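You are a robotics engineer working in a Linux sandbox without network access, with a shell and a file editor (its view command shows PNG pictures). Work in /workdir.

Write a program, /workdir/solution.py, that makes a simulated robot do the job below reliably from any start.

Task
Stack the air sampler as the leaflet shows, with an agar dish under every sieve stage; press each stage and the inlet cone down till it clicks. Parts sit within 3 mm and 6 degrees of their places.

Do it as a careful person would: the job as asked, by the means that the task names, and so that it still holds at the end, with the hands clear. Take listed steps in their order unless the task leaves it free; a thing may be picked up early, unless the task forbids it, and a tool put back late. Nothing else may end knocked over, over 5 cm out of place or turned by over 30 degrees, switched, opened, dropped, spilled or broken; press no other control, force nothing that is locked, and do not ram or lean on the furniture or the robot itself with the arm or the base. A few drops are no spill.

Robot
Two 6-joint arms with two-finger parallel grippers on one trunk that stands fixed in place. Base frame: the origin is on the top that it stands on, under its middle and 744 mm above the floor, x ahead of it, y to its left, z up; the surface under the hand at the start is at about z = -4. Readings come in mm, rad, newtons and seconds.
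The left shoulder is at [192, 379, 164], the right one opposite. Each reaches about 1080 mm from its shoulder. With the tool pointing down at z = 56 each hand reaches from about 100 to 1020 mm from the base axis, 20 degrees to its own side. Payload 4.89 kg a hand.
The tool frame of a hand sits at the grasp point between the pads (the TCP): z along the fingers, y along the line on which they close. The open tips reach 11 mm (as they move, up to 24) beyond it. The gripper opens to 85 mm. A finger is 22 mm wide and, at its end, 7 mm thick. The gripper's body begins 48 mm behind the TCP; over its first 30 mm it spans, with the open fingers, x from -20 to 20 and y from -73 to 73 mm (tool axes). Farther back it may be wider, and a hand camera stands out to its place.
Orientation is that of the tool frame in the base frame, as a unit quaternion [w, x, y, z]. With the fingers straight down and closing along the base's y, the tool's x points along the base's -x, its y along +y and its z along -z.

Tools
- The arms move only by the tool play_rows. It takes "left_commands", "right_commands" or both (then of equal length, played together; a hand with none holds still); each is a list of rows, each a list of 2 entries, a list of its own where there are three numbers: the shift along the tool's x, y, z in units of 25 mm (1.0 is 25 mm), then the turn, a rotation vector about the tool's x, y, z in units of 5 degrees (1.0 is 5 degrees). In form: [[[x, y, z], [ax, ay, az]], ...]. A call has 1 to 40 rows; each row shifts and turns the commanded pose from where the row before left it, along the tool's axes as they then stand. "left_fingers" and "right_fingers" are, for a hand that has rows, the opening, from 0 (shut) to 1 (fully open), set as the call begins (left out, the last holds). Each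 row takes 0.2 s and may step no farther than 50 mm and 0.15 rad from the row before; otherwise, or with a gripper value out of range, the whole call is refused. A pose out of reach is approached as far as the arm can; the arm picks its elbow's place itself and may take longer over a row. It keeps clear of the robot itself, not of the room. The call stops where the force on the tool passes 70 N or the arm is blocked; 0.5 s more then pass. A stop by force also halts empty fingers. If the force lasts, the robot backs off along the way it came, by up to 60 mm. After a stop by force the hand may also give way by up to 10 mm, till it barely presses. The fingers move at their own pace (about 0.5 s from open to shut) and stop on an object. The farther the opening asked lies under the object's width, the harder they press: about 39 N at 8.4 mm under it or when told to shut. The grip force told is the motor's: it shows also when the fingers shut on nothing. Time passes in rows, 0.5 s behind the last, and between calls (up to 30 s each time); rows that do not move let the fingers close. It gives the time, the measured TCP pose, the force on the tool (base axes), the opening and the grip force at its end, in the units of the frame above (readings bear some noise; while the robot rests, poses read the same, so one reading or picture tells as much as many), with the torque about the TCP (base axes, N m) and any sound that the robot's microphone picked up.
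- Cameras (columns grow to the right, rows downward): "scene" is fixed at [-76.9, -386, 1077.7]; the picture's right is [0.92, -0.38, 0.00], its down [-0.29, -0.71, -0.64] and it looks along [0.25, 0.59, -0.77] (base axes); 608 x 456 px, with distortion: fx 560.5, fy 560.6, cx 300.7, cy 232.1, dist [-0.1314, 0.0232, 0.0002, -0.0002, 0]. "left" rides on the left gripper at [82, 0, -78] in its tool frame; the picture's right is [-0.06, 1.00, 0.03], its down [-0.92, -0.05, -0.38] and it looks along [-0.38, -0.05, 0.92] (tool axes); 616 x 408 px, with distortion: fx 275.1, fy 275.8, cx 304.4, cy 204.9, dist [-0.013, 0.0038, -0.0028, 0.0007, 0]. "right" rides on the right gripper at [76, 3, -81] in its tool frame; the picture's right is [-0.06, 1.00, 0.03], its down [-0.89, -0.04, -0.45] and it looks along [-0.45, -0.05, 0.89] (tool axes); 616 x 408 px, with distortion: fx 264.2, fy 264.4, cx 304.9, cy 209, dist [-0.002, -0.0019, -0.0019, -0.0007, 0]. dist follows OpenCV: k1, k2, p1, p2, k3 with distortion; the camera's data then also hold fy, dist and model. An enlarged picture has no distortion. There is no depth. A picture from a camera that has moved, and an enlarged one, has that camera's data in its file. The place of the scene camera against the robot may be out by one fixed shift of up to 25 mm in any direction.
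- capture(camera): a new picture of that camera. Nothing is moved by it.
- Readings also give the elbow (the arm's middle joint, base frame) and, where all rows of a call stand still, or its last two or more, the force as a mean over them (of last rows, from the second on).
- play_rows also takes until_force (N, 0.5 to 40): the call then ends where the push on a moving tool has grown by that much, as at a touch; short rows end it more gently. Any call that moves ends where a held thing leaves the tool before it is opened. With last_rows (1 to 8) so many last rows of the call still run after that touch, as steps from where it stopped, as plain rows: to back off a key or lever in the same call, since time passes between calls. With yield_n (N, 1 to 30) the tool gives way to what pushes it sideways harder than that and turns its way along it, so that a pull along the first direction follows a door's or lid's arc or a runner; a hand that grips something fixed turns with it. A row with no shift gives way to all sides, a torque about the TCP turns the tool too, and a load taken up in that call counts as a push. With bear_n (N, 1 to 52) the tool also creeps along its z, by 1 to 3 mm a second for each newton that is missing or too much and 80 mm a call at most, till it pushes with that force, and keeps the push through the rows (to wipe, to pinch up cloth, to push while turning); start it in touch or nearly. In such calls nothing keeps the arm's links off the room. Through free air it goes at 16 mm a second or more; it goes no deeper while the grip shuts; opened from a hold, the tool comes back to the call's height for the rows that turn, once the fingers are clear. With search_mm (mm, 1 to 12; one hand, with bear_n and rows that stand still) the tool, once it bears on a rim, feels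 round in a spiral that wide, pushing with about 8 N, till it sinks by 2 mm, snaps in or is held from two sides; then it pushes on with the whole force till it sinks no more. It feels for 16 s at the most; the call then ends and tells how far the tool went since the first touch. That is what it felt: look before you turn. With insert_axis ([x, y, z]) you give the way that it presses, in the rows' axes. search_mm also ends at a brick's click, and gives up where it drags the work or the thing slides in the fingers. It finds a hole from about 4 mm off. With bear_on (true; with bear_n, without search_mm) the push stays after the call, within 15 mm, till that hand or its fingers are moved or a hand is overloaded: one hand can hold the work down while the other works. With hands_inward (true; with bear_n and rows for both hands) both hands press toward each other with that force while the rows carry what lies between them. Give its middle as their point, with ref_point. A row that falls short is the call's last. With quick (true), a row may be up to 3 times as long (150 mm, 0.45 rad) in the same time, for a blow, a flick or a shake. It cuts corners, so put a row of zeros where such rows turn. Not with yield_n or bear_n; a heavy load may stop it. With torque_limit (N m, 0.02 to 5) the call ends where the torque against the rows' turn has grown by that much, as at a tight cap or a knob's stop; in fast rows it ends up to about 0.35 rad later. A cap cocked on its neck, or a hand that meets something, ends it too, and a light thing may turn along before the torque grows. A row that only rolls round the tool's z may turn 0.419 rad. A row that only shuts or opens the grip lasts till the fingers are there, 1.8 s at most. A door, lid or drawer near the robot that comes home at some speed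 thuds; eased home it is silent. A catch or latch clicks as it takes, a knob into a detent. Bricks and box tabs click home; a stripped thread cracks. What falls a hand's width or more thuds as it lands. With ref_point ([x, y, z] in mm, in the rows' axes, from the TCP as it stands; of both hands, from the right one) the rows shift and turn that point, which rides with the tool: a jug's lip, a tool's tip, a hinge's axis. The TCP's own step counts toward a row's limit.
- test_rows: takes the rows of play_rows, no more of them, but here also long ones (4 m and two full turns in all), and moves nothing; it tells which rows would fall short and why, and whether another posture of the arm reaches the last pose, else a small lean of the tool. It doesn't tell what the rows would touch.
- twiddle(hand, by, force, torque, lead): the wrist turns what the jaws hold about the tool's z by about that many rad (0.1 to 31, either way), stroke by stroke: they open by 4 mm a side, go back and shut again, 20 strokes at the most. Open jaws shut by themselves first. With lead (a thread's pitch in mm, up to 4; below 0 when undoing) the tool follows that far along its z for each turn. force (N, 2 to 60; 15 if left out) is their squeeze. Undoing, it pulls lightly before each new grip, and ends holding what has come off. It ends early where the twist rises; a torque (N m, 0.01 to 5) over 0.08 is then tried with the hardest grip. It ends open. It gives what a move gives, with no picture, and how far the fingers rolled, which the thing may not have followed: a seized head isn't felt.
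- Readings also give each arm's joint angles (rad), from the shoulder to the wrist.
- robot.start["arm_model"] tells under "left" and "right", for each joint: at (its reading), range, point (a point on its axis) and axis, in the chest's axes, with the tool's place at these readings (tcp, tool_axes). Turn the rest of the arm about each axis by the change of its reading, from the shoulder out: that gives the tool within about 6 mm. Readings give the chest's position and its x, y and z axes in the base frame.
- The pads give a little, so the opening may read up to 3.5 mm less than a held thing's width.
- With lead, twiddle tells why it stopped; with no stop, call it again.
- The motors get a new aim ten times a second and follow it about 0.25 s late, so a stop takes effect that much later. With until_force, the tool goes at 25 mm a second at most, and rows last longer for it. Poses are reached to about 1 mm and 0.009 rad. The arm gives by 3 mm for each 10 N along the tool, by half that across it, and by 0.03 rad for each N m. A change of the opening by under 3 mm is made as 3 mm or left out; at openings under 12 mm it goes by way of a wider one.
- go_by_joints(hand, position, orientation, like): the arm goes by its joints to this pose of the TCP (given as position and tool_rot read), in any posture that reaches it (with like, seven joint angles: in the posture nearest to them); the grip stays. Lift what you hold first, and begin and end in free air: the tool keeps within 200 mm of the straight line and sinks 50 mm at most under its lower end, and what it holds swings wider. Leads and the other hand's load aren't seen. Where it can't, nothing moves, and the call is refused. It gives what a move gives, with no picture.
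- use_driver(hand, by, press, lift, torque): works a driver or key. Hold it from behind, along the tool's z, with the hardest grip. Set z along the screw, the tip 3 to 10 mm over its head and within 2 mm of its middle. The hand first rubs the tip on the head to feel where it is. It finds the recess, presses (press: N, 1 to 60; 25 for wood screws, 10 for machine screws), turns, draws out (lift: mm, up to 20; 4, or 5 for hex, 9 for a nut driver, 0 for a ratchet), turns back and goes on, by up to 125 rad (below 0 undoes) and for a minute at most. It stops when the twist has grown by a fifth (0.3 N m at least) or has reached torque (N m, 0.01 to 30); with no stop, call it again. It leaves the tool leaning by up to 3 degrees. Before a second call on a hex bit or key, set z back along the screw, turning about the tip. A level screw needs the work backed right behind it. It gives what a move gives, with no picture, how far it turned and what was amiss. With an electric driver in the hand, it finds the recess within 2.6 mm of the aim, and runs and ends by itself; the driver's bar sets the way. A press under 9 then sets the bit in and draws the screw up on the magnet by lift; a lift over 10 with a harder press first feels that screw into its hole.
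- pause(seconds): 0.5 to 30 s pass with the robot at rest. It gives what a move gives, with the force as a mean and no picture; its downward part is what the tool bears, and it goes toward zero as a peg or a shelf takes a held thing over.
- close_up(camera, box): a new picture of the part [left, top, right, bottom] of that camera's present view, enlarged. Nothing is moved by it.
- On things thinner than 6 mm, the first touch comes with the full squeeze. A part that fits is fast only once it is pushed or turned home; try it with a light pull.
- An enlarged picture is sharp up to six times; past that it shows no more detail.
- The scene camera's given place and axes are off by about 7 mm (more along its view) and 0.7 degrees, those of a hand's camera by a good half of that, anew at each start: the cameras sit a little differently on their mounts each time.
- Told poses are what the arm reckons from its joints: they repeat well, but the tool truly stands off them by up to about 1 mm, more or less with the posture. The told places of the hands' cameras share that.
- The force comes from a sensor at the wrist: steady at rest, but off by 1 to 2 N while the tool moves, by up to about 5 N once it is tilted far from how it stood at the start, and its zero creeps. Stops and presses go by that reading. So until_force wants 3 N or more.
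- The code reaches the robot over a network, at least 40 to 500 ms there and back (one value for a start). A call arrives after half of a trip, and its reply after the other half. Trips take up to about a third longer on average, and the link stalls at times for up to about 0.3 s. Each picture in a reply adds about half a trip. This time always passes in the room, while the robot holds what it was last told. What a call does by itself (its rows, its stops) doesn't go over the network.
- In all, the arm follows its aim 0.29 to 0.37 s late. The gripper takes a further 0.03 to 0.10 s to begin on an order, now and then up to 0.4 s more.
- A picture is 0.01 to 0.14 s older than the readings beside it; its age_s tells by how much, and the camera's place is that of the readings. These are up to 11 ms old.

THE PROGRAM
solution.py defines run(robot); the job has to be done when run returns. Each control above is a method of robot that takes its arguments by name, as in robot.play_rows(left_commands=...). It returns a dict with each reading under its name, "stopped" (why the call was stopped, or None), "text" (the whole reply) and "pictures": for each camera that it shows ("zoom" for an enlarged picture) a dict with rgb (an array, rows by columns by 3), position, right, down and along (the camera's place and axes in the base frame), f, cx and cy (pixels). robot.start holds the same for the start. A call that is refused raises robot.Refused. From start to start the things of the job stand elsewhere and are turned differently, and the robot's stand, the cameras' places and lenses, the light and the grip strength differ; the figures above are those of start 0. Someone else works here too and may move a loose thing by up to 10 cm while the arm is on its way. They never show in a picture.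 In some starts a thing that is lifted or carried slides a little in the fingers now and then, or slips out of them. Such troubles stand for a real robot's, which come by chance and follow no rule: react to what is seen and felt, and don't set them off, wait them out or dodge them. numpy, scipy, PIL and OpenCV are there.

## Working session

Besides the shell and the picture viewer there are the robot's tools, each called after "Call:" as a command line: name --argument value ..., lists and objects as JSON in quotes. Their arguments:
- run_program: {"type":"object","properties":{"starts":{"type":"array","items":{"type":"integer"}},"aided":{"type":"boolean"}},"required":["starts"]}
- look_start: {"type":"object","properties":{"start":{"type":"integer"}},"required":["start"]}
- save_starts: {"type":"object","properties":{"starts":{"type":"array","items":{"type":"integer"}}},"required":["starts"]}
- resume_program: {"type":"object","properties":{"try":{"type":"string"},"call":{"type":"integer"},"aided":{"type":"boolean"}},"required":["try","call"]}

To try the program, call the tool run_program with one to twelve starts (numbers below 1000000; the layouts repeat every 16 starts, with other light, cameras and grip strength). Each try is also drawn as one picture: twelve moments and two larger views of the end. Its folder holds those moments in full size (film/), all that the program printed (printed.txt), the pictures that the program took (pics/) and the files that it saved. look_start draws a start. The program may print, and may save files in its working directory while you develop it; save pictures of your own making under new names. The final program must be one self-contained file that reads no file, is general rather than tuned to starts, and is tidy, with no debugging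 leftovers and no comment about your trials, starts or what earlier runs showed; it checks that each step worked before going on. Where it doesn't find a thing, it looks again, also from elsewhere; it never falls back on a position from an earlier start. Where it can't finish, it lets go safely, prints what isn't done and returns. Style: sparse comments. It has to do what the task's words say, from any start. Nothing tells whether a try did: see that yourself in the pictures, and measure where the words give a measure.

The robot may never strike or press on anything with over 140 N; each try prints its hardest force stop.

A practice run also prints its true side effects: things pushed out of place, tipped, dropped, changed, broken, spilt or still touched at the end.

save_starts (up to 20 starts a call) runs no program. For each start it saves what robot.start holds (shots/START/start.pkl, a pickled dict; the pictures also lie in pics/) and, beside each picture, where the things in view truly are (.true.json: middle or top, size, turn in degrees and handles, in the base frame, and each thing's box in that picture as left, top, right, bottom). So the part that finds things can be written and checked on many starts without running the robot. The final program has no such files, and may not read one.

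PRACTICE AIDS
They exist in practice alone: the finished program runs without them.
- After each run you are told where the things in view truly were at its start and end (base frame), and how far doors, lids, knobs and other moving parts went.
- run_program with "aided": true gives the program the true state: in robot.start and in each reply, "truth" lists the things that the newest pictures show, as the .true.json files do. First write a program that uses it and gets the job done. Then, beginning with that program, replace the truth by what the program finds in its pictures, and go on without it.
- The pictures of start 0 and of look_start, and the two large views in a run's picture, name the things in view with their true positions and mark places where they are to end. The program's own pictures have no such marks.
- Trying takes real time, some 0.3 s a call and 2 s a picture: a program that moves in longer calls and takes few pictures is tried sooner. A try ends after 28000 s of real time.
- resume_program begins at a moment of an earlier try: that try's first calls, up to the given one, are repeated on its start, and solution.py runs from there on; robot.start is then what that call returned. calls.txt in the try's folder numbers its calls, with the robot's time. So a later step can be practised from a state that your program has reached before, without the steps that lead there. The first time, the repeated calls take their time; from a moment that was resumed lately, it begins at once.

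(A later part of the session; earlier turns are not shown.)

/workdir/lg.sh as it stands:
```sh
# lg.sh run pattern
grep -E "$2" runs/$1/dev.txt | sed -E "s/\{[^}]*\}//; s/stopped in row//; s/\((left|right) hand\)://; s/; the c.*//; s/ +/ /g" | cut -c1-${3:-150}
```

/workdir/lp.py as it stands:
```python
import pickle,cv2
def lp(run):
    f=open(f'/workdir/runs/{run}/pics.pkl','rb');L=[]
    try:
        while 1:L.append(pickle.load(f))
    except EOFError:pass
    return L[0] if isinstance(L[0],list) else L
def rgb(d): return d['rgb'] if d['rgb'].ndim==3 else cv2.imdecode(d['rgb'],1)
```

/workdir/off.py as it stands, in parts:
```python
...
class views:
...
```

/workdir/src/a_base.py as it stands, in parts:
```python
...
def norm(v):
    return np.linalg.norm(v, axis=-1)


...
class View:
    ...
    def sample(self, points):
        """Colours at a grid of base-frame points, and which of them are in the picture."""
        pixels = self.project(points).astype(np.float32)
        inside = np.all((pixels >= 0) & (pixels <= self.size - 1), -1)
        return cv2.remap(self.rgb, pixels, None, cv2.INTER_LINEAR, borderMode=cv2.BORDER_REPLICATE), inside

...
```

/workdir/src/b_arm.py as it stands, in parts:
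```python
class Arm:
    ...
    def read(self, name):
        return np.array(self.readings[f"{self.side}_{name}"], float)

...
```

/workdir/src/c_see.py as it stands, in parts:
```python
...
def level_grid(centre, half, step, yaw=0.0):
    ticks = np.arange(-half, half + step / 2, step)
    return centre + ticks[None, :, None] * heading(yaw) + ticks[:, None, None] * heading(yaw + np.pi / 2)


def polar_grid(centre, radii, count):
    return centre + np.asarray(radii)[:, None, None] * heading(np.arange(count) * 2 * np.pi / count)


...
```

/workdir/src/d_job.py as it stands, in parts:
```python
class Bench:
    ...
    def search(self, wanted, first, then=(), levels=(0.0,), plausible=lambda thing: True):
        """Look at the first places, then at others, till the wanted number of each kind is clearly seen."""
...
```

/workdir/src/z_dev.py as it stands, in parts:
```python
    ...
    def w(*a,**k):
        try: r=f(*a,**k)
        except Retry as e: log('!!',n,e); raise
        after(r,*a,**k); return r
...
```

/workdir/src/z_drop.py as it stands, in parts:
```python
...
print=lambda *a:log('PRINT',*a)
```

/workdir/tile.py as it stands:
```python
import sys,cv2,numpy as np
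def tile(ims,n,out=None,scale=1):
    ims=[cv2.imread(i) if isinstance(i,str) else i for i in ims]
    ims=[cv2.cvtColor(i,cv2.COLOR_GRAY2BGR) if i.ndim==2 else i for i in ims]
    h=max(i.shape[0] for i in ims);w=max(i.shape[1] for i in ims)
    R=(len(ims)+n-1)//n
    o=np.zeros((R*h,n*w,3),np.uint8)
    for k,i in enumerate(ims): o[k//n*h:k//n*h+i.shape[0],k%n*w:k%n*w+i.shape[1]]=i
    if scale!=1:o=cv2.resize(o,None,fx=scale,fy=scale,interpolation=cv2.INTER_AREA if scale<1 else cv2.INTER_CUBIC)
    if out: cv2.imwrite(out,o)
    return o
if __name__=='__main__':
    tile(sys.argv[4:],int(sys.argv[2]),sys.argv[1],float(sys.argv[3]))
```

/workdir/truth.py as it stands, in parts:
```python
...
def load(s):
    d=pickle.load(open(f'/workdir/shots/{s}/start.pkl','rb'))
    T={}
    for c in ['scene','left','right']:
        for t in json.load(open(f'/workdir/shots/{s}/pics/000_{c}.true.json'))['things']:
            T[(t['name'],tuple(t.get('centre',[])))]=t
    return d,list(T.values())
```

Call:
run_program --starts '[0,1,3,5,8,12,15,102]' --aided true

```text
start 0: the program ran to its end; ended at 1025 s after 795 calls; force stops 0; side effects: none; picture: runs/022_start0/film.png
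truly, at the start (base frame, mm): small agar dish middle [231.0, 171.0, 6.0], turned -31.0 degrees; small agar dish middle [234.0, 66.0, 6.0], turned -69.0 degrees; small agar dish middle [305.0, 161.0, 6.0], turned 96.0 degrees; small agar dish middle [285.0, 86.0, 6.0], turned -93.0 degrees; small agar dish middle [361.0, 152.0, 6.0], turned -155.0 degrees; small agar dish middle [352.0, 82.0, 6.0], turned -168.0 degrees; purple sieve stage middle [189.0, 688.0, 12.0], turned 115.0 degrees; blue sieve stage middle [391.0, 681.0, 12.0], turned -75.0 degrees; green sieve stage middle [294.0, 787.0, 12.0], turned 34.0 degrees; yellow sieve stage middle [299.0, 654.0, 12.0], turned 142.0 degrees; orange sieve stage middle [502.0, 780.0, 7.0], turned -148.0 degrees; red sieve stage middle [195.0, 756.0, 12.0], turned -115.0 degrees; inlet cone middle [439.0, 110.0, 26.0], turned -164.0 degrees; teal t-shirt middle [475.0, 1067.0, 45.0], its own corners (two of the hem, then the upper outer ends) [[320.0, 1013.0, 43.0], [315.0, 1105.0, 44.0], [414.0, 1164.0, 45.0], [425.0, 963.0, 44.0]], the middle of its top edge [291.0, 1057.0, 37.0], 28% lying open; folded teal t-shirt middle [461.0, 1062.0, 25.0], turned 94.0 degrees; sieve tray middle [287.0, 731.0, 3.0], turned -85.0 degrees
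truly, at the end (base frame, mm): small agar dish middle [231.0, 171.0, 6.0], turned -31.0 degrees; small agar dish middle [288.0, 127.0, 6.0], turned -69.0 degrees; small agar dish middle [305.0, 161.0, 6.0], turned 96.0 degrees; small agar dish middle [325.0, 449.0, 77.0], turned 19.0 degrees; small agar dish middle [352.0, 82.0, 6.0], turned -168.0 degrees; purple sieve stage middle [325.0, 450.0, 63.0], turned 86.0 degrees; blue sieve stage middle [460.0, 628.0, 16.0], turned -59.0 degrees; orange sieve stage middle [502.0, 780.0, 7.0], turned -148.0 degrees; red sieve stage middle [195.0, 756.0, 12.0], turned -115.0 degrees; inlet cone middle [439.0, 110.0, 26.0], turned -164.0 degrees; sieve tray middle [287.0, 731.0, 3.0], turned -85.0 degrees; fermenter controller middle [467.0, -455.0, 62.0], turned 105.0 degrees; bench fermenter middle [534.0, -217.0, 77.0], turned 63.0 degrees

start 1: the program ran to its end; ended at 1542 s after 1060 calls; force stops 0; side effects: none; picture: runs/022_start1/film.png
truly, at the start (base frame, mm): small agar dish middle [237.0, 140.0, 10.0], turned 151.0 degrees; small agar dish middle [238.0, 41.0, 10.0], turned -85.0 degrees; small agar dish middle [297.0, 162.0, 10.0], turned -134.0 degrees; small agar dish middle [308.0, 30.0, 10.0], turned -59.0 degrees; small agar dish middle [364.0, 165.0, 10.0], turned -112.0 degrees; small agar dish middle [360.0, 48.0, 10.0], turned -149.0 degrees; purple sieve stage middle [451.0, 681.0, 16.0], turned 176.0 degrees; blue sieve stage middle [289.0, 786.0, 16.0], turned 89.0 degrees; green sieve stage middle [359.0, 665.0, 16.0], turned 174.0 degrees; yellow sieve stage middle [372.0, 777.0, 16.0], turned 95.0 degrees; orange sieve stage middle [445.0, 779.0, 16.0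], turned 9.0 degrees; red sieve stage middle [231.0, 665.0, 16.0], turned -16.0 degrees; inlet cone middle [430.0, 113.0, 32.0], turned -115.0 degrees; blue plug middle [545.0, -108.0, 7.0], turned 178.0 degrees; yellow plug middle [578.0, -109.0, 7.0], turned 178.0 degrees; agar tray middle [331.0, 102.0, 7.0], turned -85.0 degrees
truly, at the end (base frame, mm): small agar dish middle [237.0, 140.0, 10.0], turned 151.0 degrees; small agar dish middle [383.0, 417.0, 105.0], turned -84.0 degrees; small agar dish middle [308.0, 30.0, 10.0], turned -59.0 degrees; small agar dish middle [360.0, 48.0, 10.0], turned -149.0 degrees; purple sieve stage middle [470.0, 441.0, 28.0], turned -67.0 degrees; blue sieve stage middle [384.0, 418.0, 91.0], turned 88.0 degrees; green sieve stage middle [495.0, 298.0, 12.0], turned -102.0 degrees; red sieve stage middle [383.0, 418.0, 70.0], turned -2.0 degrees; inlet cone middle [430.0, 113.0, 32.0], turned -115.0 degrees; fermenter controller middle [526.0, -517.0, 67.0], turned 86.0 degrees; bench fermenter middle [458.0, -270.0, 83.0], turned 120.0 degrees; sieve tray middle [354.0, 720.0, 7.0], turned -98.0 degrees; green plug middle [677.0, -112.0, 7.0], turned 178.0 degrees; white plug middle [644.0, -111.0, 7.0], turned 178.0 degrees; red plug middle [611.0, -110.0, 7.0], turned 178.0 degrees; yellow plug middle [578.0, -109.0, 7.0], turned 178.0 degrees

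start 3: the program crashed; ended at 2002 s after 1525 calls; force stops 0; side effects: none; picture: runs/022_start3/film.png
truly, at the start (base frame, mm): small agar dish middle [145.0, 177.0, 3.0], turned 102.0 degrees; small agar dish middle [154.0, 65.0, 3.0], turned -54.0 degrees; small agar dish middle [232.0, 173.0, 3.0], turned 144.0 degrees; small agar dish middle [244.0, 106.0, 3.0], turned 34.0 degrees; small agar dish middle [315.0, 197.0, 3.0], turned 22.0 degrees; small agar dish middle [335.0, 79.0, 3.0], turned 159.0 degrees; purple sieve stage middle [234.0, 716.0, 9.0], turned 110.0 degrees; blue sieve stage middle [233.0, 832.0, 9.0], turned -151.0 degrees; green sieve stage middle [124.0, 801.0, 9.0], turned -14.0 degrees; yellow sieve stage middle [92.0, 692.0, 9.0], turned 131.0 degrees; orange sieve stage middle [341.0, 714.0, 9.0], turned -77.0 degrees; red sieve stage middle [328.0, 875.0, 9.0], turned 2.0 degrees; inlet cone middle [388.0, 177.0, 25.0], turned -69.0 degrees; agar tray middle [271.0, 149.0, 0.0], turned -83.0 degrees; blue plug middle [534.0, 2.0, 0.0], turned -173.0 degrees; teal t-shirt middle [404.0, 1119.0, 43.0], its own corners (two of the hem, then the upper outer ends) [[253.0, 1056.0, 41.0], [242.0, 1147.0, 42.0], [338.0, 1212.0, 42.0], [361.0, 1013.0, 42.0]], the middle of its top edge [222.0, 1098.0, 34.0], 28% lying open
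truly, at the end (base frame, mm): small agar dish middle [145.0, 177.0, 3.0], turned 102.0 degrees; small agar dish middle [308.0, 488.0, 119.0], turned -125.0 degrees; small agar dish middle [340.0, 89.0, 3.0], turned 161.0 degrees; purple sieve stage middle [308.0, 488.0, 64.0], turned 80.0 degrees; blue sieve stage middle [308.0, 488.0, 84.0], turned 49.0 degrees; green sieve stage middle [308.0, 488.0, 104.0], turned -69.0 degrees; yellow sieve stage middle [385.0, 761.0, 16.0], turned -74.0 degrees; orange sieve stage middle [344.0, 706.0, 9.0], turned -75.0 degrees; inlet cone middle [388.0, 177.0, 25.0], turned -69.0 degrees; fermenter controller middle [550.0, -423.0, 57.0], turned 83.0 degrees; sieve tray middle [203.0, 752.0, 0.0], turned -76.0 degrees; green plug middle [736.0, -579.0, 0.0], turned -173.0 degrees; white plug middle [703.0, -583.0, 0.0], turned -173.0 degrees; red plug middle [671.0, -587.0, 0.0], turned -173.0 degrees; yellow plug middle [636.0, -591.0, 0.0], turned -173.0 degrees; bench fermenter middle [526.0, -188.0, 72.0], turned 51.0 degrees
too long

start 5: the program ran to its end; ended at 1967 s after 1507 calls; force stops 0; side effects: none; picture: runs/022_start5/film.png
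truly, at the start (base frame, mm): small agar dish middle [211.0, 143.0, 8.0], turned 161.0 degrees; small agar dish middle [249.0, 40.0, 8.0], turned -53.0 degrees; small agar dish middle [331.0, 147.0, 8.0], turned 98.0 degrees; small agar dish middle [332.0, 55.0, 8.0], turned -102.0 degrees; small agar dish middle [393.0, 140.0, 8.0], turned 23.0 degrees; small agar dish middle [414.0, 67.0, 8.0], turned -56.0 degrees; purple sieve stage middle [198.0, 775.0, 14.0], turned -123.0 degrees; blue sieve stage middle [289.0, 677.0, 14.0], turned 128.0 degrees; green sieve stage middle [219.0, 700.0, 14.0], turned 174.0 degrees; yellow sieve stage middle [281.0, 790.0, 14.0], turned 139.0 degrees; orange sieve stage middle [545.0, 717.0, 10.0], turned 131.0 degrees; red sieve stage middle [422.0, 702.0, 14.0], turned -50.0 degrees; inlet cone middle [472.0, 98.0, 30.0], turned 67.0 degrees; agar tray middle [348.0, 102.0, 5.0], turned -85.0 degrees; air sampler pump middle [355.0, 443.0, 29.0], turned -98.0 degrees; sampler leaflet middle [616.0, 434.0, 132.0], turned -88.0 degrees
truly, at the end (base frame, mm): small agar dish middle [435.0, 420.0, 18.0], turned -86.0 degrees; purple sieve stage middle [356.0, 442.0, 69.0], turned 116.0 degrees; blue sieve stage middle [356.0, 442.0, 89.0], turned 23.0 degrees; green sieve stage middle [356.0, 442.0, 110.0], turned 113.0 degrees; yellow sieve stage middle [356.0, 442.0, 130.0], turned 93.0 degrees; orange sieve stage middle [356.0, 442.0, 151.0], turned 136.0 degrees; red sieve stage middle [422.0, 702.0, 14.0], turned -50.0 degrees; inlet cone middle [472.0, 98.0, 30.0], turned 67.0 degrees; fermenter controller middle [523.0, -468.0, 67.0], turned 105.0 degrees; sieve tray middle [304.0, 744.0, 5.0], turned -94.0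 degrees; bench fermenter middle [515.0, -209.0, 83.0], turned 81.0 degrees

start 8: the program ran to its end; ended at 1520 s after 1185 calls; force stops 0; side effects: none; picture: runs/022_start8/film.png
truly, at the start (base frame, mm): small agar dish middle [191.0, 181.0, 6.0], turned 44.0 degrees; small agar dish middle [175.0, 67.0, 6.0], turned -155.0 degrees; small agar dish middle [259.0, 128.0, 6.0], turned 175.0 degrees; small agar dish middle [241.0, 37.0, 6.0], turned 31.0 degrees; small agar dish middle [339.0, 121.0, 6.0], turned -59.0 degrees; small agar dish middle [321.0, 22.0, 6.0], turned -112.0 degrees; purple sieve stage middle [253.0, 782.0, 12.0], turned 83.0 degrees; blue sieve stage middle [204.0, 693.0, 12.0], turned 120.0 degrees; green sieve stage middle [293.0, 671.0, 12.0], turned 180.0 degrees; yellow sieve stage middle [397.0, 629.0, 12.0], turned -59.0 degrees; orange sieve stage middle [546.0, 733.0, 8.0], turned 156.0 degrees; red sieve stage middle [333.0, 744.0, 12.0], turned 118.0 degrees; inlet cone middle [397.0, 77.0, 27.0], turned 82.0 degrees; teal t-shirt middle [568.0, 990.0, 46.0], its own corners (two of the hem, then the upper outer ends) [[407.0, 959.0, 44.0], [415.0, 1051.0, 45.0], [522.0, 1095.0, 45.0], [504.0, 895.0, 45.0]], the middle of its top edge [386.0, 1006.0, 37.0], 28% lying open; folded teal t-shirt middle [554.0, 988.0, 26.0], turned 86.0 degrees; sieve tray middle [328.0, 705.0, 4.0], turned -102.0 degrees
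truly, at the end (base frame, mm): small agar dish middle [191.0, 181.0, 6.0], turned 44.0 degrees; small agar dish middle [383.0, 181.0, 12.0], turned -39.0 degrees; small agar dish middle [330.0, 387.0, 116.0], turned -52.0 degrees; purple sieve stage middle [330.0, 387.0, 64.0], turned 16.0 degrees; blue sieve stage middle [330.0, 387.0, 83.0], turned -14.0 degrees; green sieve stage middle [330.0, 387.0, 102.0], turned 129.0 degrees; yellow sieve stage middle [461.0, 521.0, 8.0], turned 13.0 degrees; orange sieve stage middle [546.0, 733.0, 8.0], turned 156.0 degrees; inlet cone middle [397.0, 77.0, 27.0], turned 82.0 degrees; sieve tray middle [328.0, 705.0, 4.0], turned -102.0 degrees; bench fermenter middle [439.0, -289.0, 78.0], turned 87.0 degrees; green plug middle [599.0, -142.0, 4.0], turned 175.0 degrees

start 12: the program ran to its end; ended at 1084 s after 807 calls; force stops 0; side effects: none; picture: runs/022_start12/film.png
truly, at the start (base frame, mm): small agar dish middle [427.0, -216.0, 2.0], turned 118.0 degrees; small agar dish middle [346.0, -157.0, 2.0], turned -105.0 degrees; small agar dish middle [361.0, -252.0, 2.0], turned -170.0 degrees; small agar dish middle [292.0, -212.0, 2.0], turned -131.0 degrees; small agar dish middle [298.0, -328.0, 2.0], turned -101.0 degrees; small agar dish middle [245.0, -272.0, 2.0], turned 17.0 degrees; purple sieve stage middle [857.0, -624.0, 8.0], turned 130.0 degrees; blue sieve stage middle [695.0, -651.0, 8.0], turned -133.0 degrees; green sieve stage middle [787.0, -713.0, 8.0], turned 95.0 degrees; yellow sieve stage middle [651.0, -731.0, 8.0], turned 43.0 degrees; orange sieve stage middle [727.0, -799.0, 8.0], turned 73.0 degrees; red sieve stage middle [778.0, -566.0, 8.0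], turned -149.0 degrees; inlet cone middle [245.0, -348.0, 22.0], turned 113.0 degrees; sampler leaflet middle [286.0, -630.0, 115.0], turned 132.0 degrees; agar tray middle [312.0, -256.0, 0.0], turned 139.0 degrees
truly, at the end (base frame, mm): small agar dish middle [425.0, -218.0, 2.0], turned 118.0 degrees; small agar dish middle [510.0, -497.0, 71.0], turned 160.0 degrees; small agar dish middle [292.0, -212.0, 2.0], turned -131.0 degrees; small agar dish middle [298.0, -328.0, 2.0], turned -101.0 degrees; small agar dish middle [245.0, -272.0, 2.0], turned 17.0 degrees; purple sieve stage middle [511.0, -497.0, 58.0], turned 52.0 degrees; blue sieve stage middle [602.0, -544.0, 20.0], turned -141.0 degrees; green sieve stage middle [787.0, -713.0, 8.0], turned 95.0 degrees; yellow sieve stage middle [651.0, -731.0, 8.0], turned 43.0 degrees; orange sieve stage middle [727.0, -799.0, 8.0], turned 73.0 degrees; red sieve stage middle [778.0, -566.0, 8.0], turned -149.0 degrees; inlet cone middle [245.0, -348.0, 22.0], turned 113.0 degrees; sampler leaflet middle [284.0, -634.0, 115.0], turned 133.0 degrees

start 15: the program ran to its end; ended at 1804 s after 1873 calls; force stops 0; side effects: none; picture: runs/022_start15/film.png
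truly, at the start (base frame, mm): small agar dish middle [204.0, -421.0, 8.0], turned 171.0 degrees; small agar dish middle [199.0, -517.0, 8.0], turned 37.0 degrees; small agar dish middle [269.0, -403.0, 8.0], turned 81.0 degrees; small agar dish middle [320.0, -508.0, 8.0], turned -27.0 degrees; small agar dish middle [380.0, -392.0, 8.0], turned -5.0 degrees; small agar dish middle [404.0, -495.0, 8.0], turned 14.0 degrees; purple sieve stage middle [219.0, 271.0, 14.0], turned 84.0 degrees; blue sieve stage middle [193.0, 178.0, 14.0], turned -48.0 degrees; green sieve stage middle [321.0, 217.0, 14.0], turned -166.0 degrees; yellow sieve stage middle [420.0, 175.0, 14.0], turned -110.0 degrees; orange sieve stage middle [315.0, 134.0, 14.0], turned -157.0 degrees; red sieve stage middle [439.0, 109.0, 14.0], turned 58.0 degrees; inlet cone middle [442.0, -437.0, 29.0], turned 8.0 degrees; sampler leaflet middle [625.0, -87.0, 129.0], turned -83.0 degrees; air sampler pump middle [352.0, -129.0, 29.0], turned -92.0 degrees; sieve tray middle [320.0, 193.0, 4.0], turned -104.0 degrees
truly, at the end (base frame, mm): small agar dish middle [353.0, -128.0, 160.0], turned -134.0 degrees; purple sieve stage middle [352.0, -129.0, 67.0], turned 97.0 degrees; blue sieve stage middle [352.0, -129.0, 87.0], turned -33.0 degrees; green sieve stage middle [352.0, -129.0, 107.0], turned -161.0 degrees; yellow sieve stage middle [352.0, -129.0, 126.0], turned -156.0 degrees; orange sieve stage middle [352.0, -129.0, 146.0], turned 174.0 degrees; red sieve stage middle [490.0, 6.0, 10.0], turned -47.0 degrees; inlet cone middle [442.0, -437.0, 29.0], turned 8.0 degrees; teal t-shirt middle [500.0, 505.0, 47.0], its own corners (two of the hem, then the upper outer ends) [[345.0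, 451.0, 45.0], [339.0, 543.0, 46.0], [439.0, 602.0, 47.0], [450.0, 401.0, 46.0]], the middle of its top edge [316.0, 494.0, 39.0], 28% lying open; folded teal t-shirt middle [486.0, 500.0, 27.0], turned 95.0 degrees

start 102: the program ran to its end; ended at 1571 s after 992 calls; force stops 0; side effects: none; picture: runs/022_start102/film.png
truly, at the start (base frame, mm): small agar dish middle [131.0, 187.0, 8.0], turned -28.0 degrees; small agar dish middle [129.0, 73.0, 8.0], turned -119.0 degrees; small agar dish middle [213.0, 188.0, 8.0], turned -167.0 degrees; small agar dish middle [235.0, 54.0, 8.0], turned -85.0 degrees; small agar dish middle [309.0, 186.0, 8.0], turned -104.0 degrees; small agar dish middle [299.0, 86.0, 8.0], turned -9.0 degrees; purple sieve stage middle [243.0, 770.0, 13.0], turned -40.0 degrees; blue sieve stage middle [321.0, 746.0, 13.0], turned 150.0 degrees; green sieve stage middle [253.0, 650.0, 13.0], turned -75.0 degrees; yellow sieve stage middle [364.0, 683.0, 13.0], turned -124.0 degrees; orange sieve stage middle [152.0, 747.0, 13.0], turned -37.0 degrees; red sieve stage middle [149.0, 623.0, 13.0], turned -13.0 degrees; inlet cone middle [352.0, 114.0, 27.0], turned 28.0 degrees; teal t-shirt middle [430.0, 1039.0, 47.0], its own corners (two of the hem, then the upper outer ends) [[276.0, 985.0, 45.0], [270.0, 1076.0, 46.0], [369.0, 1136.0, 47.0], [381.0, 935.0, 46.0]], the middle of its top edge [247.0, 1028.0, 38.0], 28% lying open; folded teal t-shirt middle [416.0, 1034.0, 27.0], turned 95.0 degrees; blue plug middle [496.0, -84.0, 5.0], turned -177.0 degrees
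truly, at the end (base frame, mm):
```

```bash
cd /workdir; for s in 0 1 3 5 8 12 15 102; do echo "== $s"; python3 - $s <<'E'
import sys,re
out=[]
for l in open(f'/workdir/runs/022_start{sys.argv[1]}/dev.txt'):
    if l.startswith('DROP'): p=l.replace('[',' ').split();x=f'DROP {p[1]} z{float(p[6]):.0f}'
    elif l.startswith('TRUE'): x=re.sub(r'sieve stage|small agar|\.0|TRUE|,','',l).strip().replace('  ',' ')
    elif l.startswith('PRINT') and 'test drop' not in l: x=re.sub(r'PRINT |Trouble: |stopped in row.*hand\): |; the com.*','',l).strip()[:44]
    else: continue
    if out and out[-1][0]==x: out[-1][1]+=1
    else: out.append([x,1])
print(' | '.join(x+(f' x{n}' if n>1 else '') for x,n in out))
E
done
```

```text
== 0
DROP dish z78 | dish (289 117 13) 25 | DROP blue z129 | blue (460 628 16) 157 | no blue is to be seen. x11 | Stopped, as a step keeps failing. Not stacke
== 1
DROP purple z144 | purple (516 550 12) 180 | DROP dish z138 | DROP green z185 | DROP green z184 | purple (470 440 38) 129 | green (518 468 12) 180 | something else is where the stage was. | purple (470 441 28) 125 | green (495 298 12) 180 | no green is to be seen. x9 | Stopped, as a step keeps failing. Not stacke
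== 3
DROP blue z98 | DROP blue z103 | blue (318 701 24) 34 | something is in the fingers' way. | the stage is not gripped squarely. | blue (320 696 23) 34 | something is in the fingers' way. | blue (319 696 23) 34 | the stage does not come up freely. | blue (322 694 23) 34 | something is in the fingers' way. | the stage does not come up freely. | blue (324 687 23) 34 | something is in the fingers' way. | DROP blue z158 | DROP dish z130 | DROP dish z113 | no yellow is to be seen. | DROP yellow z145 | yellow (271 636 17) 26 | DROP yellow z199 | yellow (385 761 16) 150 | no yellow is to be seen.
== 5
DROP dish z86 | DROP dish z126 | DROP dish z108 | DROP dish z148 | DROP dish z147 | DROP dish z146 | DROP dish z127 | DROP dish z104 | DROP dish z188 | the dish is not where it was. | dish (355 442 124) 180 | dish (435 420 18) 90 | DROP orange z196 | no dish is to be seen. | the dish is not where it was. | no dish is to be seen. x10 | Stopped, as a step keeps failing. Not stacke
== 8
the dish is not where it was. | the dish is not home. x2 | DROP purple z139 | purple (362 400 65) 26 | the stage is not where it was. x2 | DROP dish z112 | dish (383 182 12) 20 | the dish is not gripped squarely. | DROP green z176 | DROP yellow z110 | dish (383 181 12) 19 | DROP yellow z195 | yellow (461 521 8) 180 | no yellow is to be seen. | the arm was blocked (upper arm on something  | no yellow is to be seen. x8 | Stopped, as a step keeps failing. Not stacke
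== 12
DROP purple z133 | the held thing left the tool | DROP blue z104 | DROP blue z150 | blue (602 -544 20) 90 | no blue is to be seen. x10 | Stopped, as a step keeps failing. Not stacke
== 15
DROP dish z145 | the held thing left the tool | DROP dish z142 | DROP green z120 | dish (353 -129 101) 180 | DROP red z239 | red (490 6 10) 180 | no red is to be seen. x11 | Stopped, as a step keeps failing. Not stacke
== 102
DROP dish z121 | dish (342 421 54) 26 | DROP purple z135 | dish (343 422 54) 24 | DROP purple z138 | the held thing left the tool | DROP blue z110 | the stage is not where it was. | no blue is to be seen. x2 | the stage is not where it was. x2 | the stage is not gripped squarely. x2 | no blue is to be seen. x4 | Stopped, as a step keeps failing. Not stacke
```

```bash
cd /workdir && python3 - <<'E'
import re,glob
n=0;tot=0
for r in sorted(glob.glob('runs/0*/dev.txt')):
    L=open(r).read().split('\n');out=[];holds=0
    for i,l in enumerate(L):
        if l.startswith('FLOOR'):holds+=1;name=l.split()[1]
        if l.startswith('  ') and 'left the tool' in l and 'press' not in l and 'gauge' not in l:
            p=l.split();z=float(l.split('[')[1].split()[2]);row=re.search(r'row (\d+)',l)
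            out.append(f"#{holds} {name if holds else ''} {p[2].replace('move<','')[:14]} r{row and row[1]}/{p[3]} z{z:.0f}")
    tot+=1
    if out: print(r[5:-8],' | '.join(out))
print(tot)
E
```

```text
013_start7 #0  put_on r1/1 z113
014_start2 #0  settle<feel_ri r1/1 z98
014_start7 #0  pick r3/3 z58 | #0  settle<feel_ri r1/1 z95 | #0  go<try_go<over r23/25 z382
015_start12 #2 purple settle<feel_ri r1/1 z92 | #4 blue settle<feel_ri r1/1 z110 | #6 green settle<feel_ri r1/1 z129 | #8 yellow settle<feel_ri r1/1 z148 | #12 red settle<feel_ri r1/1 z185
015_start15 #2 purple settle<feel_ri r1/1 z102
015_start2 #2 purple settle<feel_ri r1/1 z100 | #4 blue settle<feel_ri r1/1 z117 | #6 green settle<feel_ri r1/1 z136 | #8 yellow settle<feel_ri r1/1 z155 | #10 orange settle<feel_ri r1/1 z173 | #12 red settle<feel_ri r1/1 z191
015_start7 #2 purple settle<feel_ri r1/1 z96 | #4 blue go<find_seat r5/11 z92 | #5 blue settle<feel_ri r1/1 z116 | #7 green settle<feel_ri r1/1 z134 | #9 yellow settle<feel_ri r1/1 z152 | #11 orange settle<feel_ri r1/1 z171 | #13 red settle<feel_ri r1/1 z190
016_start0 #2 purple settle<feel_ri r1/1 z98 | #4 blue settle<feel_ri r1/1 z117 | #6 green settle<feel_ri r1/1 z137 | #10 orange settle<feel_ri r1/1 z174 | #12 red pick r3/3 z60 | #13 red settle<feel_ri r1/1 z194
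016_start12 #4 blue settle<feel_ri r1/1 z110 | #7 dish go<find_seat r11/16 z133 | #9 yellow settle<feel_ri r1/1 z147 | #12 orange settle<feel_ri r1/1 z166
016_start14 #4 dish go<find_seat r5/10 z95
016_start15 #3 purple settle<feel_ri r1/1 z102 | #5 blue settle<feel_ri r1/1 z121 | #7 green settle<feel_ri r1/1 z141 | #10 yellow settle<feel_ri r1/1 z161 | #13 orange settle<feel_ri r1/1 z180 | #16 red go<find_seat r5/9 z156 | #17 red settle<feel_ri r1/1 z200
016_start6 #4 blue settle<feel_ri r1/1 z116 | #6 green settle<feel_ri r1/1 z134 | #9 dish feel<lower<put r1/9 z147
016_start9 #2 purple settle<feel_ri r1/1 z96 | #4 blue settle<feel_ri r1/1 z116 | #7 green settle<feel_ri r1/1 z135 | #11 yellow settle<feel_ri r1/1 z155 | #15 orange settle<feel_ri r1/1 z175 | #18 red settle<feel_ri r1/1 z195
017_start1 #2 purple settle<feel_ri r1/1 z106 | #4 blue settle<feel_ri r1/1 z126 | #6 green settle<feel_ri r1/1 z145 | #8 yellow settle<feel_ri r1/1 z166
017_start10 #4 blue settle<feel_ri r1/1 z122
017_start11 #2 purple settle<feel_ri r1/1 z101 | #4 blue settle<feel_ri r1/1 z121 | #6 green settle<feel_ri r1/1 z141 | #8 yellow settle<feel_ri r1/1 z162 | #13 red settle<feel_ri r1/1 z201
017_start13 #2 purple settle<feel_ri r1/1 z94 | #4 blue settle<feel_ri r1/1 z111 | #6 green settle<feel_ri r1/1 z130 | #10 orange settle<feel_ri r1/1 z167 | #12 red settle<feel_ri r1/1 z186
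017_start3 #2 purple settle<feel_ri r1/1 z99 | #6 green settle<feel_ri r1/1 z140 | #8 yellow settle<feel_ri r1/1 z160 | #10 orange settle<feel_ri r1/1 z180 | #12 red settle<feel_ri r1/1 z200 | #13 cone settle<feel_ri r1/1 z253
017_start4 #4 blue settle<feel_ri r1/1 z119 | #6 green settle<feel_ri r1/1 z138
017_start5 #2 purple settle<feel_ri r1/1 z104 | #4 blue settle<feel_ri r1/1 z126 | #8 yellow settle<feel_ri r1/1 z166 | #19 orange settle<feel_ri r1/1 z186 | #21 red settle<feel_ri r1/1 z207
017_start8 #2 purple settle<feel_ri r1/1 z98 | #4 blue settle<feel_ri r1/1 z118 | #6 green settle<feel_ri r1/1 z137 | #8 yellow settle<feel_ri r1/1 z156 | #10 orange settle<feel_ri r1/1 z175 | #12 red settle<feel_ri r1/1 z194
018_start101 #4 blue settle<feel_ri r1/1 z124 | #6 green go<find_seat r1/10 z64 | #7 green go<find_seat r9/10 z164 | #8 green settle<feel_ri r1/1 z145 | #10 yellow settle<feel_ri r1/1 z165
018_start102 #2 purple settle<feel_ri r1/1 z97 | #4 blue settle<feel_ri r1/1 z116 | #5 dish go<find_seat r6/9 z118 | #7 green settle<feel_ri r1/1 z134 | #9 yellow settle<feel_ri r1/1 z153 | #14 red pick r3/3 z71
018_start105 #4 blue settle<feel_ri r1/1 z115 | #7 green settle<feel_ri r1/1 z135 | #10 yellow settle<feel_ri r1/1 z156 | #14 orange settle<feel_ri r1/1 z175 | #17 red settle<feel_ri r1/1 z195
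018_start106 #2 purple settle<feel_ri r1/1 z104 | #4 blue settle<feel_ri r1/1 z124 | #8 yellow settle<feel_ri r1/1 z162 | #12 red settle<feel_ri r1/1 z201
018_start108 #11 orange settle<feel_ri r1/1 z166 | #14 red settle<feel_ri r1/1 z185
018_start110 #5 blue settle<feel_ri r1/1 z115
018_start111 #3 purple settle<feel_ri r1/1 z102 | #5 blue settle<feel_ri r1/1 z121 | #7 green settle<feel_ri r1/1 z142 | #10 yellow settle<feel_ri r1/1 z161 | #13 orange settle<feel_ri r1/1 z181 | #16 red pick r3/3 z61 | #17 red settle<feel_ri r1/1 z201
018_start114 #2 purple settle<feel_ri r1/1 z98 | #4 blue settle<feel_ri r1/1 z116 | #6 green settle<feel_ri r1/1 z135 | #8 yellow settle<feel_ri r1/1 z153 | #10 orange settle<feel_ri r1/1 z172 | #12 red settle<feel_ri r1/1 z190
018_start14 #3 purple go<find_seat r6/27 z126 | #4 purple settle<feel_ri r1/1 z96 | #6 blue settle<feel_ri r1/1 z114 | #9 green pick r3/3 z55 | #16 orange settle<feel_ri r1/1 z171 | #19 red settle<feel_ri r1/1 z189 | #20 cone settle<feel_ri r1/1 z238
018_start6 #2 purple settle<feel_ri r1/1 z97 | #4 blue settle<feel_ri r1/1 z116 | #6 green settle<feel_ri r1/1 z134 | #8 yellow settle<feel_ri r1/1 z153 | #10 orange settle<feel_ri r1/1 z171 | #14 red settle<feel_ri r1/1 z190
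020_start0 #3 purple pick r3/3 z60 | #6 blue pick r3/3 z59
022_start1 #3 purple settle r1/1 z105 | #6 blue settle r1/1 z125
022_start102 #5 purple pick r3/3 z62 | #6 purple settle r1/1 z97
022_start12 #2 purple settle r1/1 z92 | #3 dish pick r3/3 z59
022_start15 #6 blue settle r1/1 z121 | #7 dish go r8/17 z109 | #11 green settle r1/1 z141 | #14 yellow settle r1/1 z161 | #17 orange settle r1/1 z181
022_start3 #2 purple settle r1/1 z99 | #11 blue settle r1/1 z120 | #15 green settle r1/1 z140
022_start5 #5 purple settle r1/1 z104 | #9 blue settle r1/1 z125 | #11 green settle r1/1 z146 | #16 yellow settle r1/1 z166 | #20 orange settle r1/1 z186
022_start8 #6 purple settle r1/1 z98 | #8 blue settle r1/1 z117 | #12 green settle r1/1 z137
48
```

```bash
cd /workdir && sh lg.sh 022_start1 "SEARCH" 260 | sed -n 2p; sh lg.sh 022_start8 "blocked" 330|head -2; sh lg.sh 022_start102 "SEARCH|DROP|MEAS blue|left the" 230 | tail -22 | cut -c1-230 | head -12; grep -h NOREACH runs/022_*/dev.txt | awk '{print $3}' | cut -c1-32| sort | uniq -c | sort -rn | head -6
```

```text
SEARCH [('stage', 230, 663, 0.99, 350), ('stage', 288, 784, 0.97, 214), ('stage', 358, 664, 0.97, 128), ('stage', 444, 778, 0.95, 17), ('stage', 371, 775, 0.91, 37), ('stage', 517, 546, 0.87, 119)]
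 924 r move<move<try_go 27 [ 266.5 -743.8 377.7 -1.95 0.16] F [ 0.1 -0.2 0.7] w 85.1 0.1 27 the arm was blocked (upper arm on something outside)
!! search 27 the arm was blocked (upper arm on something outside)
!! pick 3 the held thing left the tool
PRINT Trouble: 3 the held thing left the tool
SEARCH [('stage', 152, 745, 0.98, 29), ('stage', 310, 751, 0.97, 227), ('stage', 253, 648, 0.95, 141), ('stage', 364, 682, 0.94, 48), ('stage', 152, 623, 0.93, 14), ('stage', 455, 442, 0.73, 112)]
 468 l move<move<settle 1 [308.4 407.7 97.1 0.52 -0. ] F [-1.5 -1.1 6.4] w 33.6 0.2 1 the held thing left the tool
MEAS blue [253.11 650.3 2.43]
DROP blue 2 8 [332.8 556.9 109.8 0.92 0.07]
SEARCH [('stage', 152, 745, 0.98, 29), ('stage', 151, 623, 0.98, 15), ('stage', 365, 684, 0.96, 48), ('stage', 332, 541, 0.84, 299)]
MEAS blue [329.63 545.09 18.5 ]
SEARCH [('stage', 148, 622, 0.99, 14), ('stage', 152, 745, 0.98, 29), ('stage', 362, 683, 0.94, 47)]
SEARCH [('stage', 150, 622, 0.98, 14), ('stage', 153, 746, 0.96, 28), ('stage', 364, 682, 0.96, 49), ('stage', 450, 444, 0.78, 106)]
SEARCH [('stage', 153, 745, 0.97, 29), ('stage', 151, 622, 0.96, 13), ('stage', 363, 681, 0.93, 48), ('stage', 332, 541, 0.86, 296), ('stage', 453, 442, 0.74, 115)]
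MEAS blue [329.82 545.13 18.25]
    386 <genexpr><approach<choose
    246 <genexpr><approach<bring_within_
     22 <genexpr><approach<take_aim<pick
```

```bash
cd /workdir && for s in 5 15; do echo == $s; grep -E "^TRACE.*dish|^TRUE|^FLOOR dish" runs/022_start$s/dev.txt | grep -B5 -m1 "180" | sed -E 's/ +/ /g'; done; grep -E "^TRACE.*stage" runs/022_start102/dev.txt | tail -3| sed -E 's/ +/ /g'; grep -B8 -m2 "^SEARCH" runs/022_start1/dev.txt | grep "spot.*51[5-9]"; python3 - <<'E'
exec(open('off.py').read())
ims=[]
for run,p in (('022_start1',(516,550,20)),('022_start15',(490,6,20)),('022_start8',(461,521,20)),('022_start12',(602,-544,20)),('022_start5',(435,420,18)),('022_start0',(460,628,16)),('022_start102',(330,545,20)),('022_start102',(452,443,20))):
    V=views(run);best=None
    for i in (range(len(V)//2,len(V)) if run!='022_start1' else range(15,45)):
        if V.L[i][0].startswith('wide'):
            d=V.L[i][1];dist=norm((d['told_place']-p)[:2])
            if best is None or dist<best[0]+15:best=(dist,i)
    v=V[best[1]];ims.append(v.sample(level_grid(np.array(p,float),60,.4))[0][:,:,::-1].clip(0,255).astype(np.uint8).copy())
tile(ims,4,'v/a.png',1)
E
```

```text
== 5
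TRACE 140 dish [315.71 274.76 11.32] [316.64 273.97 11.32] 1.02 [1. 0.]
FLOOR dish -1.64 -5.06
TRACE 144 dish [355.92 442.42 126.87] [355.65 442.48 126.87] 1.057 [1. 0.]
TRACE 147 dish [355.65 442.48 126.87] [355.53 442.3 126.87] 1.053 [1. 0.]
TRACE 150 dish [420.99 478.35 56.92] [421.09 479.3 56.92] 1.005 [1. 0.]
TRUE small agar dish (355.0, 442.0, 124.0) 180
== 15
TRACE 70 dish [ 377.74 -401.01 9.23] [ 377.82 -403.49 9.23] 0.982 [1. 0.]
FLOOR dish 1.11 -0.46
TRACE 76 dish [ 528.49 -276.09 9.23] [ 528.94 -276.6 9.23] 0.979 [0.97 0. ]
FLOOR dish 1.28 -0.16
TRACE 80 dish [ 351.98 -128.47 101.95] [ 351.96 -128.37 101.95] 1.022 [1. 0.]
TRUE small agar dish (353.0, -129.0, 101.0) 180
TRACE 161 stage [458.4 442.88 25.11] [454.01 444.81 25.11] 1.039 [ 1. 129.03]
TRACE 171 stage [332.5 541.45 25.11] [329.79 545.44 25.11] 1.039 [ 0.97 289.19]
TRACE 196 stage [331.83 541.36 25.11] [329.55 545.66 25.11] 1.038 [ 0.77 328.69]
 spot 40 stage [(517, 546, 0.87), (360, 662, 0.77)]
```

View /workdir/v/a.png

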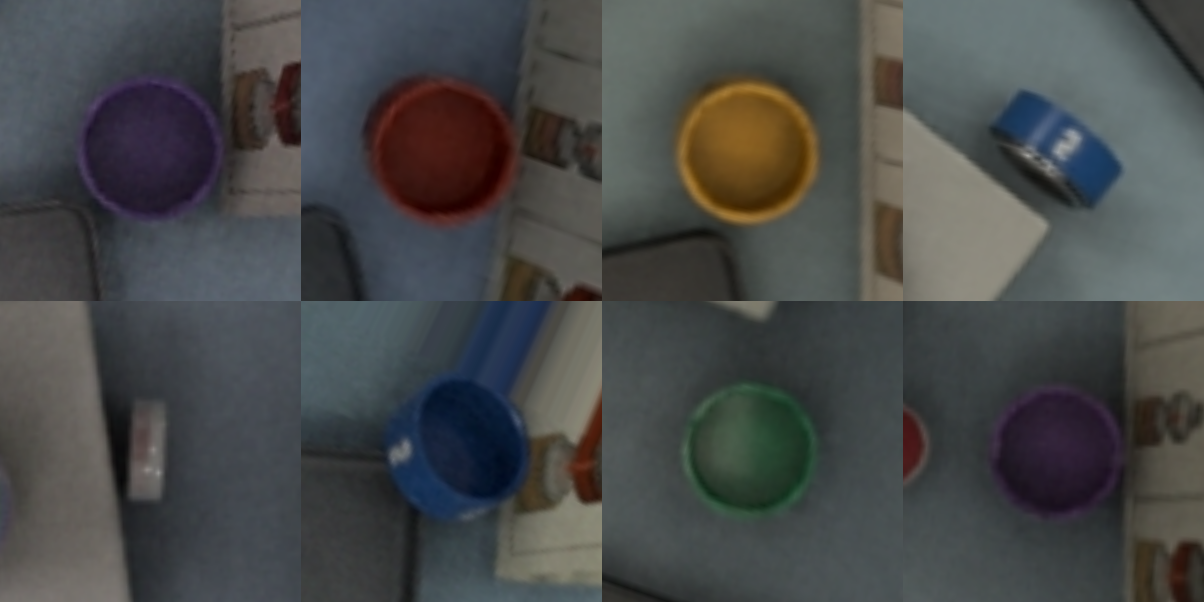

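```bash
cd /workdir && python3 - <<'E'
exec(open('off.py').read())
ims=[]
for run,i,p in (('022_start15',70,(377.8,-403.5,9.2)),('022_start15',76,(528.9,-276.6,9.2)),('022_start15',80,(352,-128.4,102)),('022_start5',150,(421.1,479.3,56.9)),('022_start5',140,(316.6,274,11.3)),('022_start5',144,(355.6,442.5,126.9))):
    v=views(run)[i];ims.append((1.5*v.sample(level_grid(np.array(p,float),33,.22))[0][:,:,::-1]).clip(0,255).astype(np.uint8).copy())
    print(v.sample(polar_grid(np.array(p,float),[5,10,14],24))[0].mean((0,1)))
tile(ims,3,'v/a.png',1)
E
```

```text
[75.42 18.38 21.08]
[78.6  72.92 71.9 ]
[81.45 71.62 71.07]
[68.03 12.88 19.19]
[87.1  66.48 64.63]
[104.23  81.86  79.71]
```

View /workdir/v/a.png

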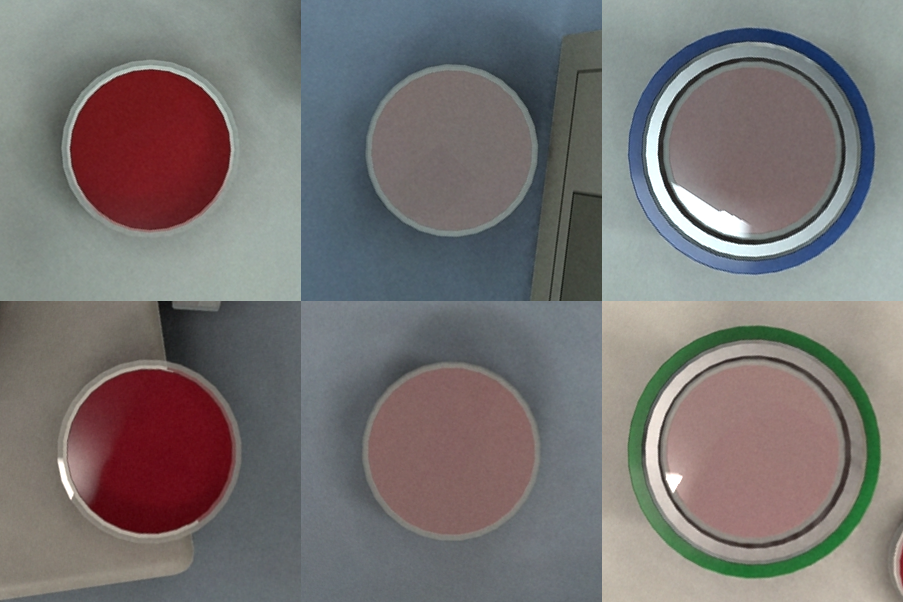

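View /workdir/runs/022_start8/film.png

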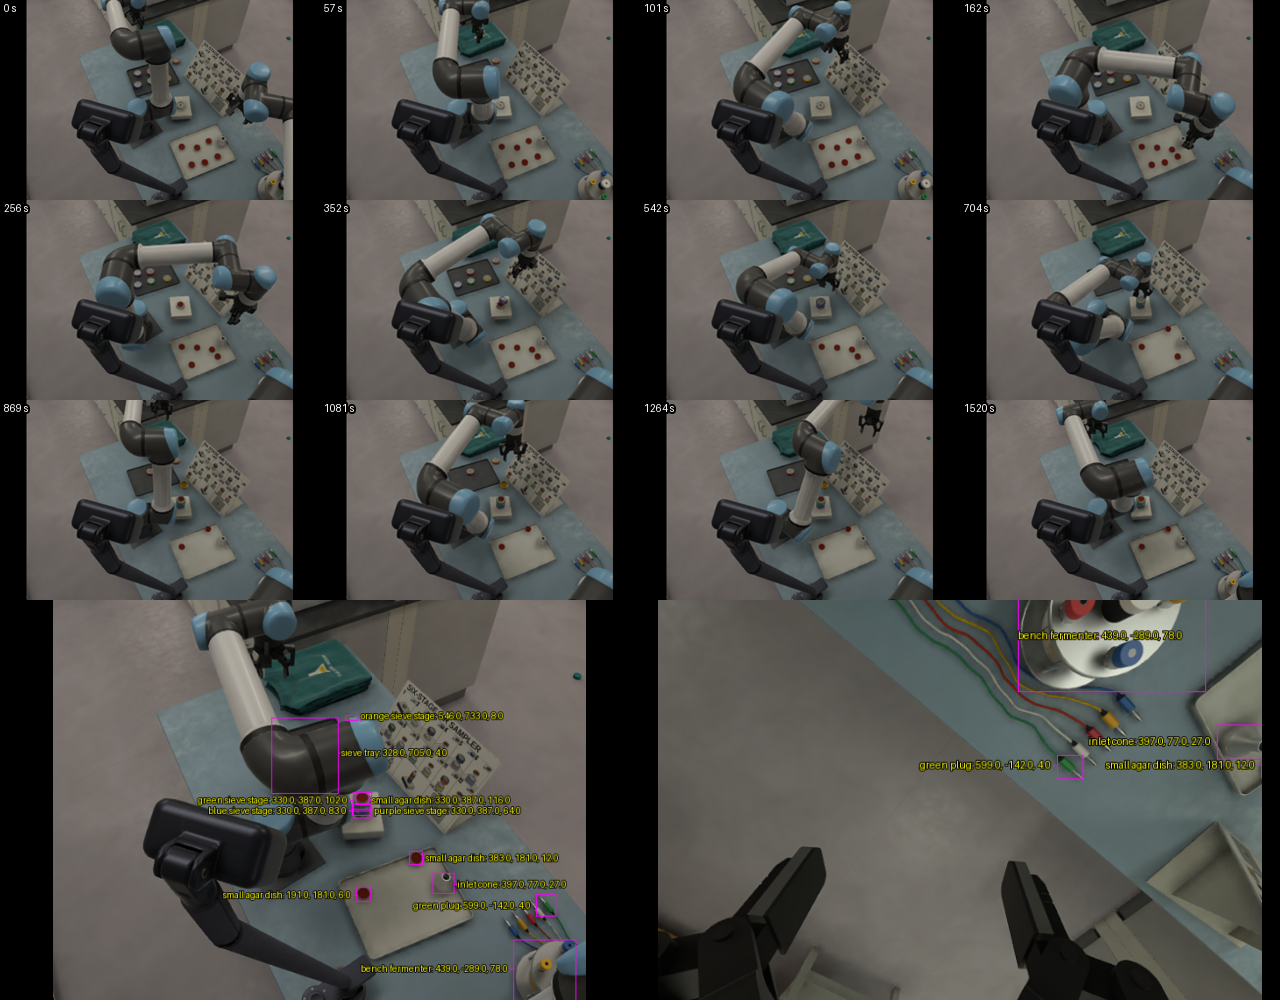

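```bash
cd /workdir && python3 - <<'E'
import json,glob,numpy as np,re
for s in range(32):
    T={}
    for f in glob.glob(f'shots/{s}/pics/*.true.json'):
        for t in json.load(open(f))['things']: T[t['name']]=t
    for n,t in T.items():
        if 'foot_top_z' not in t or t['foot_top_z'][1]<95 or 'yaw' not in t: continue
        a=np.radians(t['yaw']);R=np.array([[np.cos(a),-np.sin(a)],[np.sin(a),np.cos(a)]])
        for side,b in(('L',(192,379)),('R',(192,-379))):
            p=R.T@(np.array(b)-t['centre'][:2]);q=np.clip(p,-np.array(t['size'][:2])/2,np.array(t['size'][:2])/2);w=R@(q-p)
            if np.linalg.norm(w)<215: print(s,side,n[:18],int(np.linalg.norm(w)),round(np.arctan2(w[1],w[0]),1),int(t['foot_top_z'][1]),end=' | ')
print()
D={}
for r in sorted(glob.glob('runs/01[678]_*/dev.txt')):
    t=open(r).read();S=[x for x in eval(re.search('SEARCH (.*)',t)[1]) if x[0]=='stage']
    for m in re.finditer(r'TRACE \d+ stage \[(.*?)\].*\[\s*\S+\s+(\S+)\s*\]\nMEAS (\w+)',t):
        p=np.array(m[1].split(),float);s=min(S,key=lambda s:np.hypot(s[1]-p[0],s[2]-p[1]))
        if np.hypot(s[1]-p[0],s[2]-p[1])<15: D.setdefault(m[3],[]).append(((float(m[2])-s[4]+180)%360-180,(s[4]+60)%360-60))
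for k,v in D.items(): v=np.array(v);print(k,len(v),'close-wide',v[:,0].min().round(),v[:,0].max().round(),'wide',v[:,1].min(),v[:,1].max())
E
sh lg.sh 022_start8 "MEAS|ROUND|HOLD|!!|lower" 110 | head -22
```

```text
12 R sampler leaflet 56 -1.0 238 | 28 R sampler leaflet 56 -1.0 238 | 
blue 23 close-wide -6.0 3.0 wide 214.0 225.0
green 23 close-wide -9.0 11.0 wide 126.0 151.0
yellow 21 close-wide -3.0 5.0 wide 35.0 46.0
orange 29 close-wide -5.0 7.0 wide 10.0 29.0
red 25 close-wide -9.0 7.0 wide -8.0 14.0
purple 23 close-wide -1.0 8.0 wide 257.0 271.0
!! trace the dish is not where it was
!! measure the dish is not where it was
!! pick the dish is not where it was
MEAS dish [241.42 37.41 1.24]
HOLD [-0.01 -0. 28.21]
MEAS pump [329.81 387.63 -2.76]
 198 l feel<lower<put_on 9 [330. 387.8 80. 0.26 -0. ] F [0.7 0.3 0.6] w 36.4 19.4 9 touch
MEAS dish [329.67 388.18 51.78]
ROUND [328.18 386.73 56.05] [1.49 1.46]
MEAS dish [329.53 388.45 56.05]
ROUND [331.49 388.56 56.05] [-1.96 -0.11]
MEAS dish [329.6 388.53 51.78]
HOLD [ 0.03 0. 28.32]
MEAS pump [329.82 387.74 -2.76]
 242 l feel<lower<put_on 8 [330.1 388.2 79.8 0.26 -0. ] F [ 0.3 -0.4 0.5] w 36.4 19.2 8 touch
MEAS dish [329.89 388.26 51.78]
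ROUND [331.87 388.39 56.05] [-1.97 -0.13]
MEAS dish [329.81 388.27 56.05]
ROUND [331.75 388.55 56.05] [-1.94 -0.28]
MEAS dish [329.73 388.26 51.79]
HOLD [ 0.48 0. 28.31]
MEAS pump [329.86 387.75 -2.76]
```

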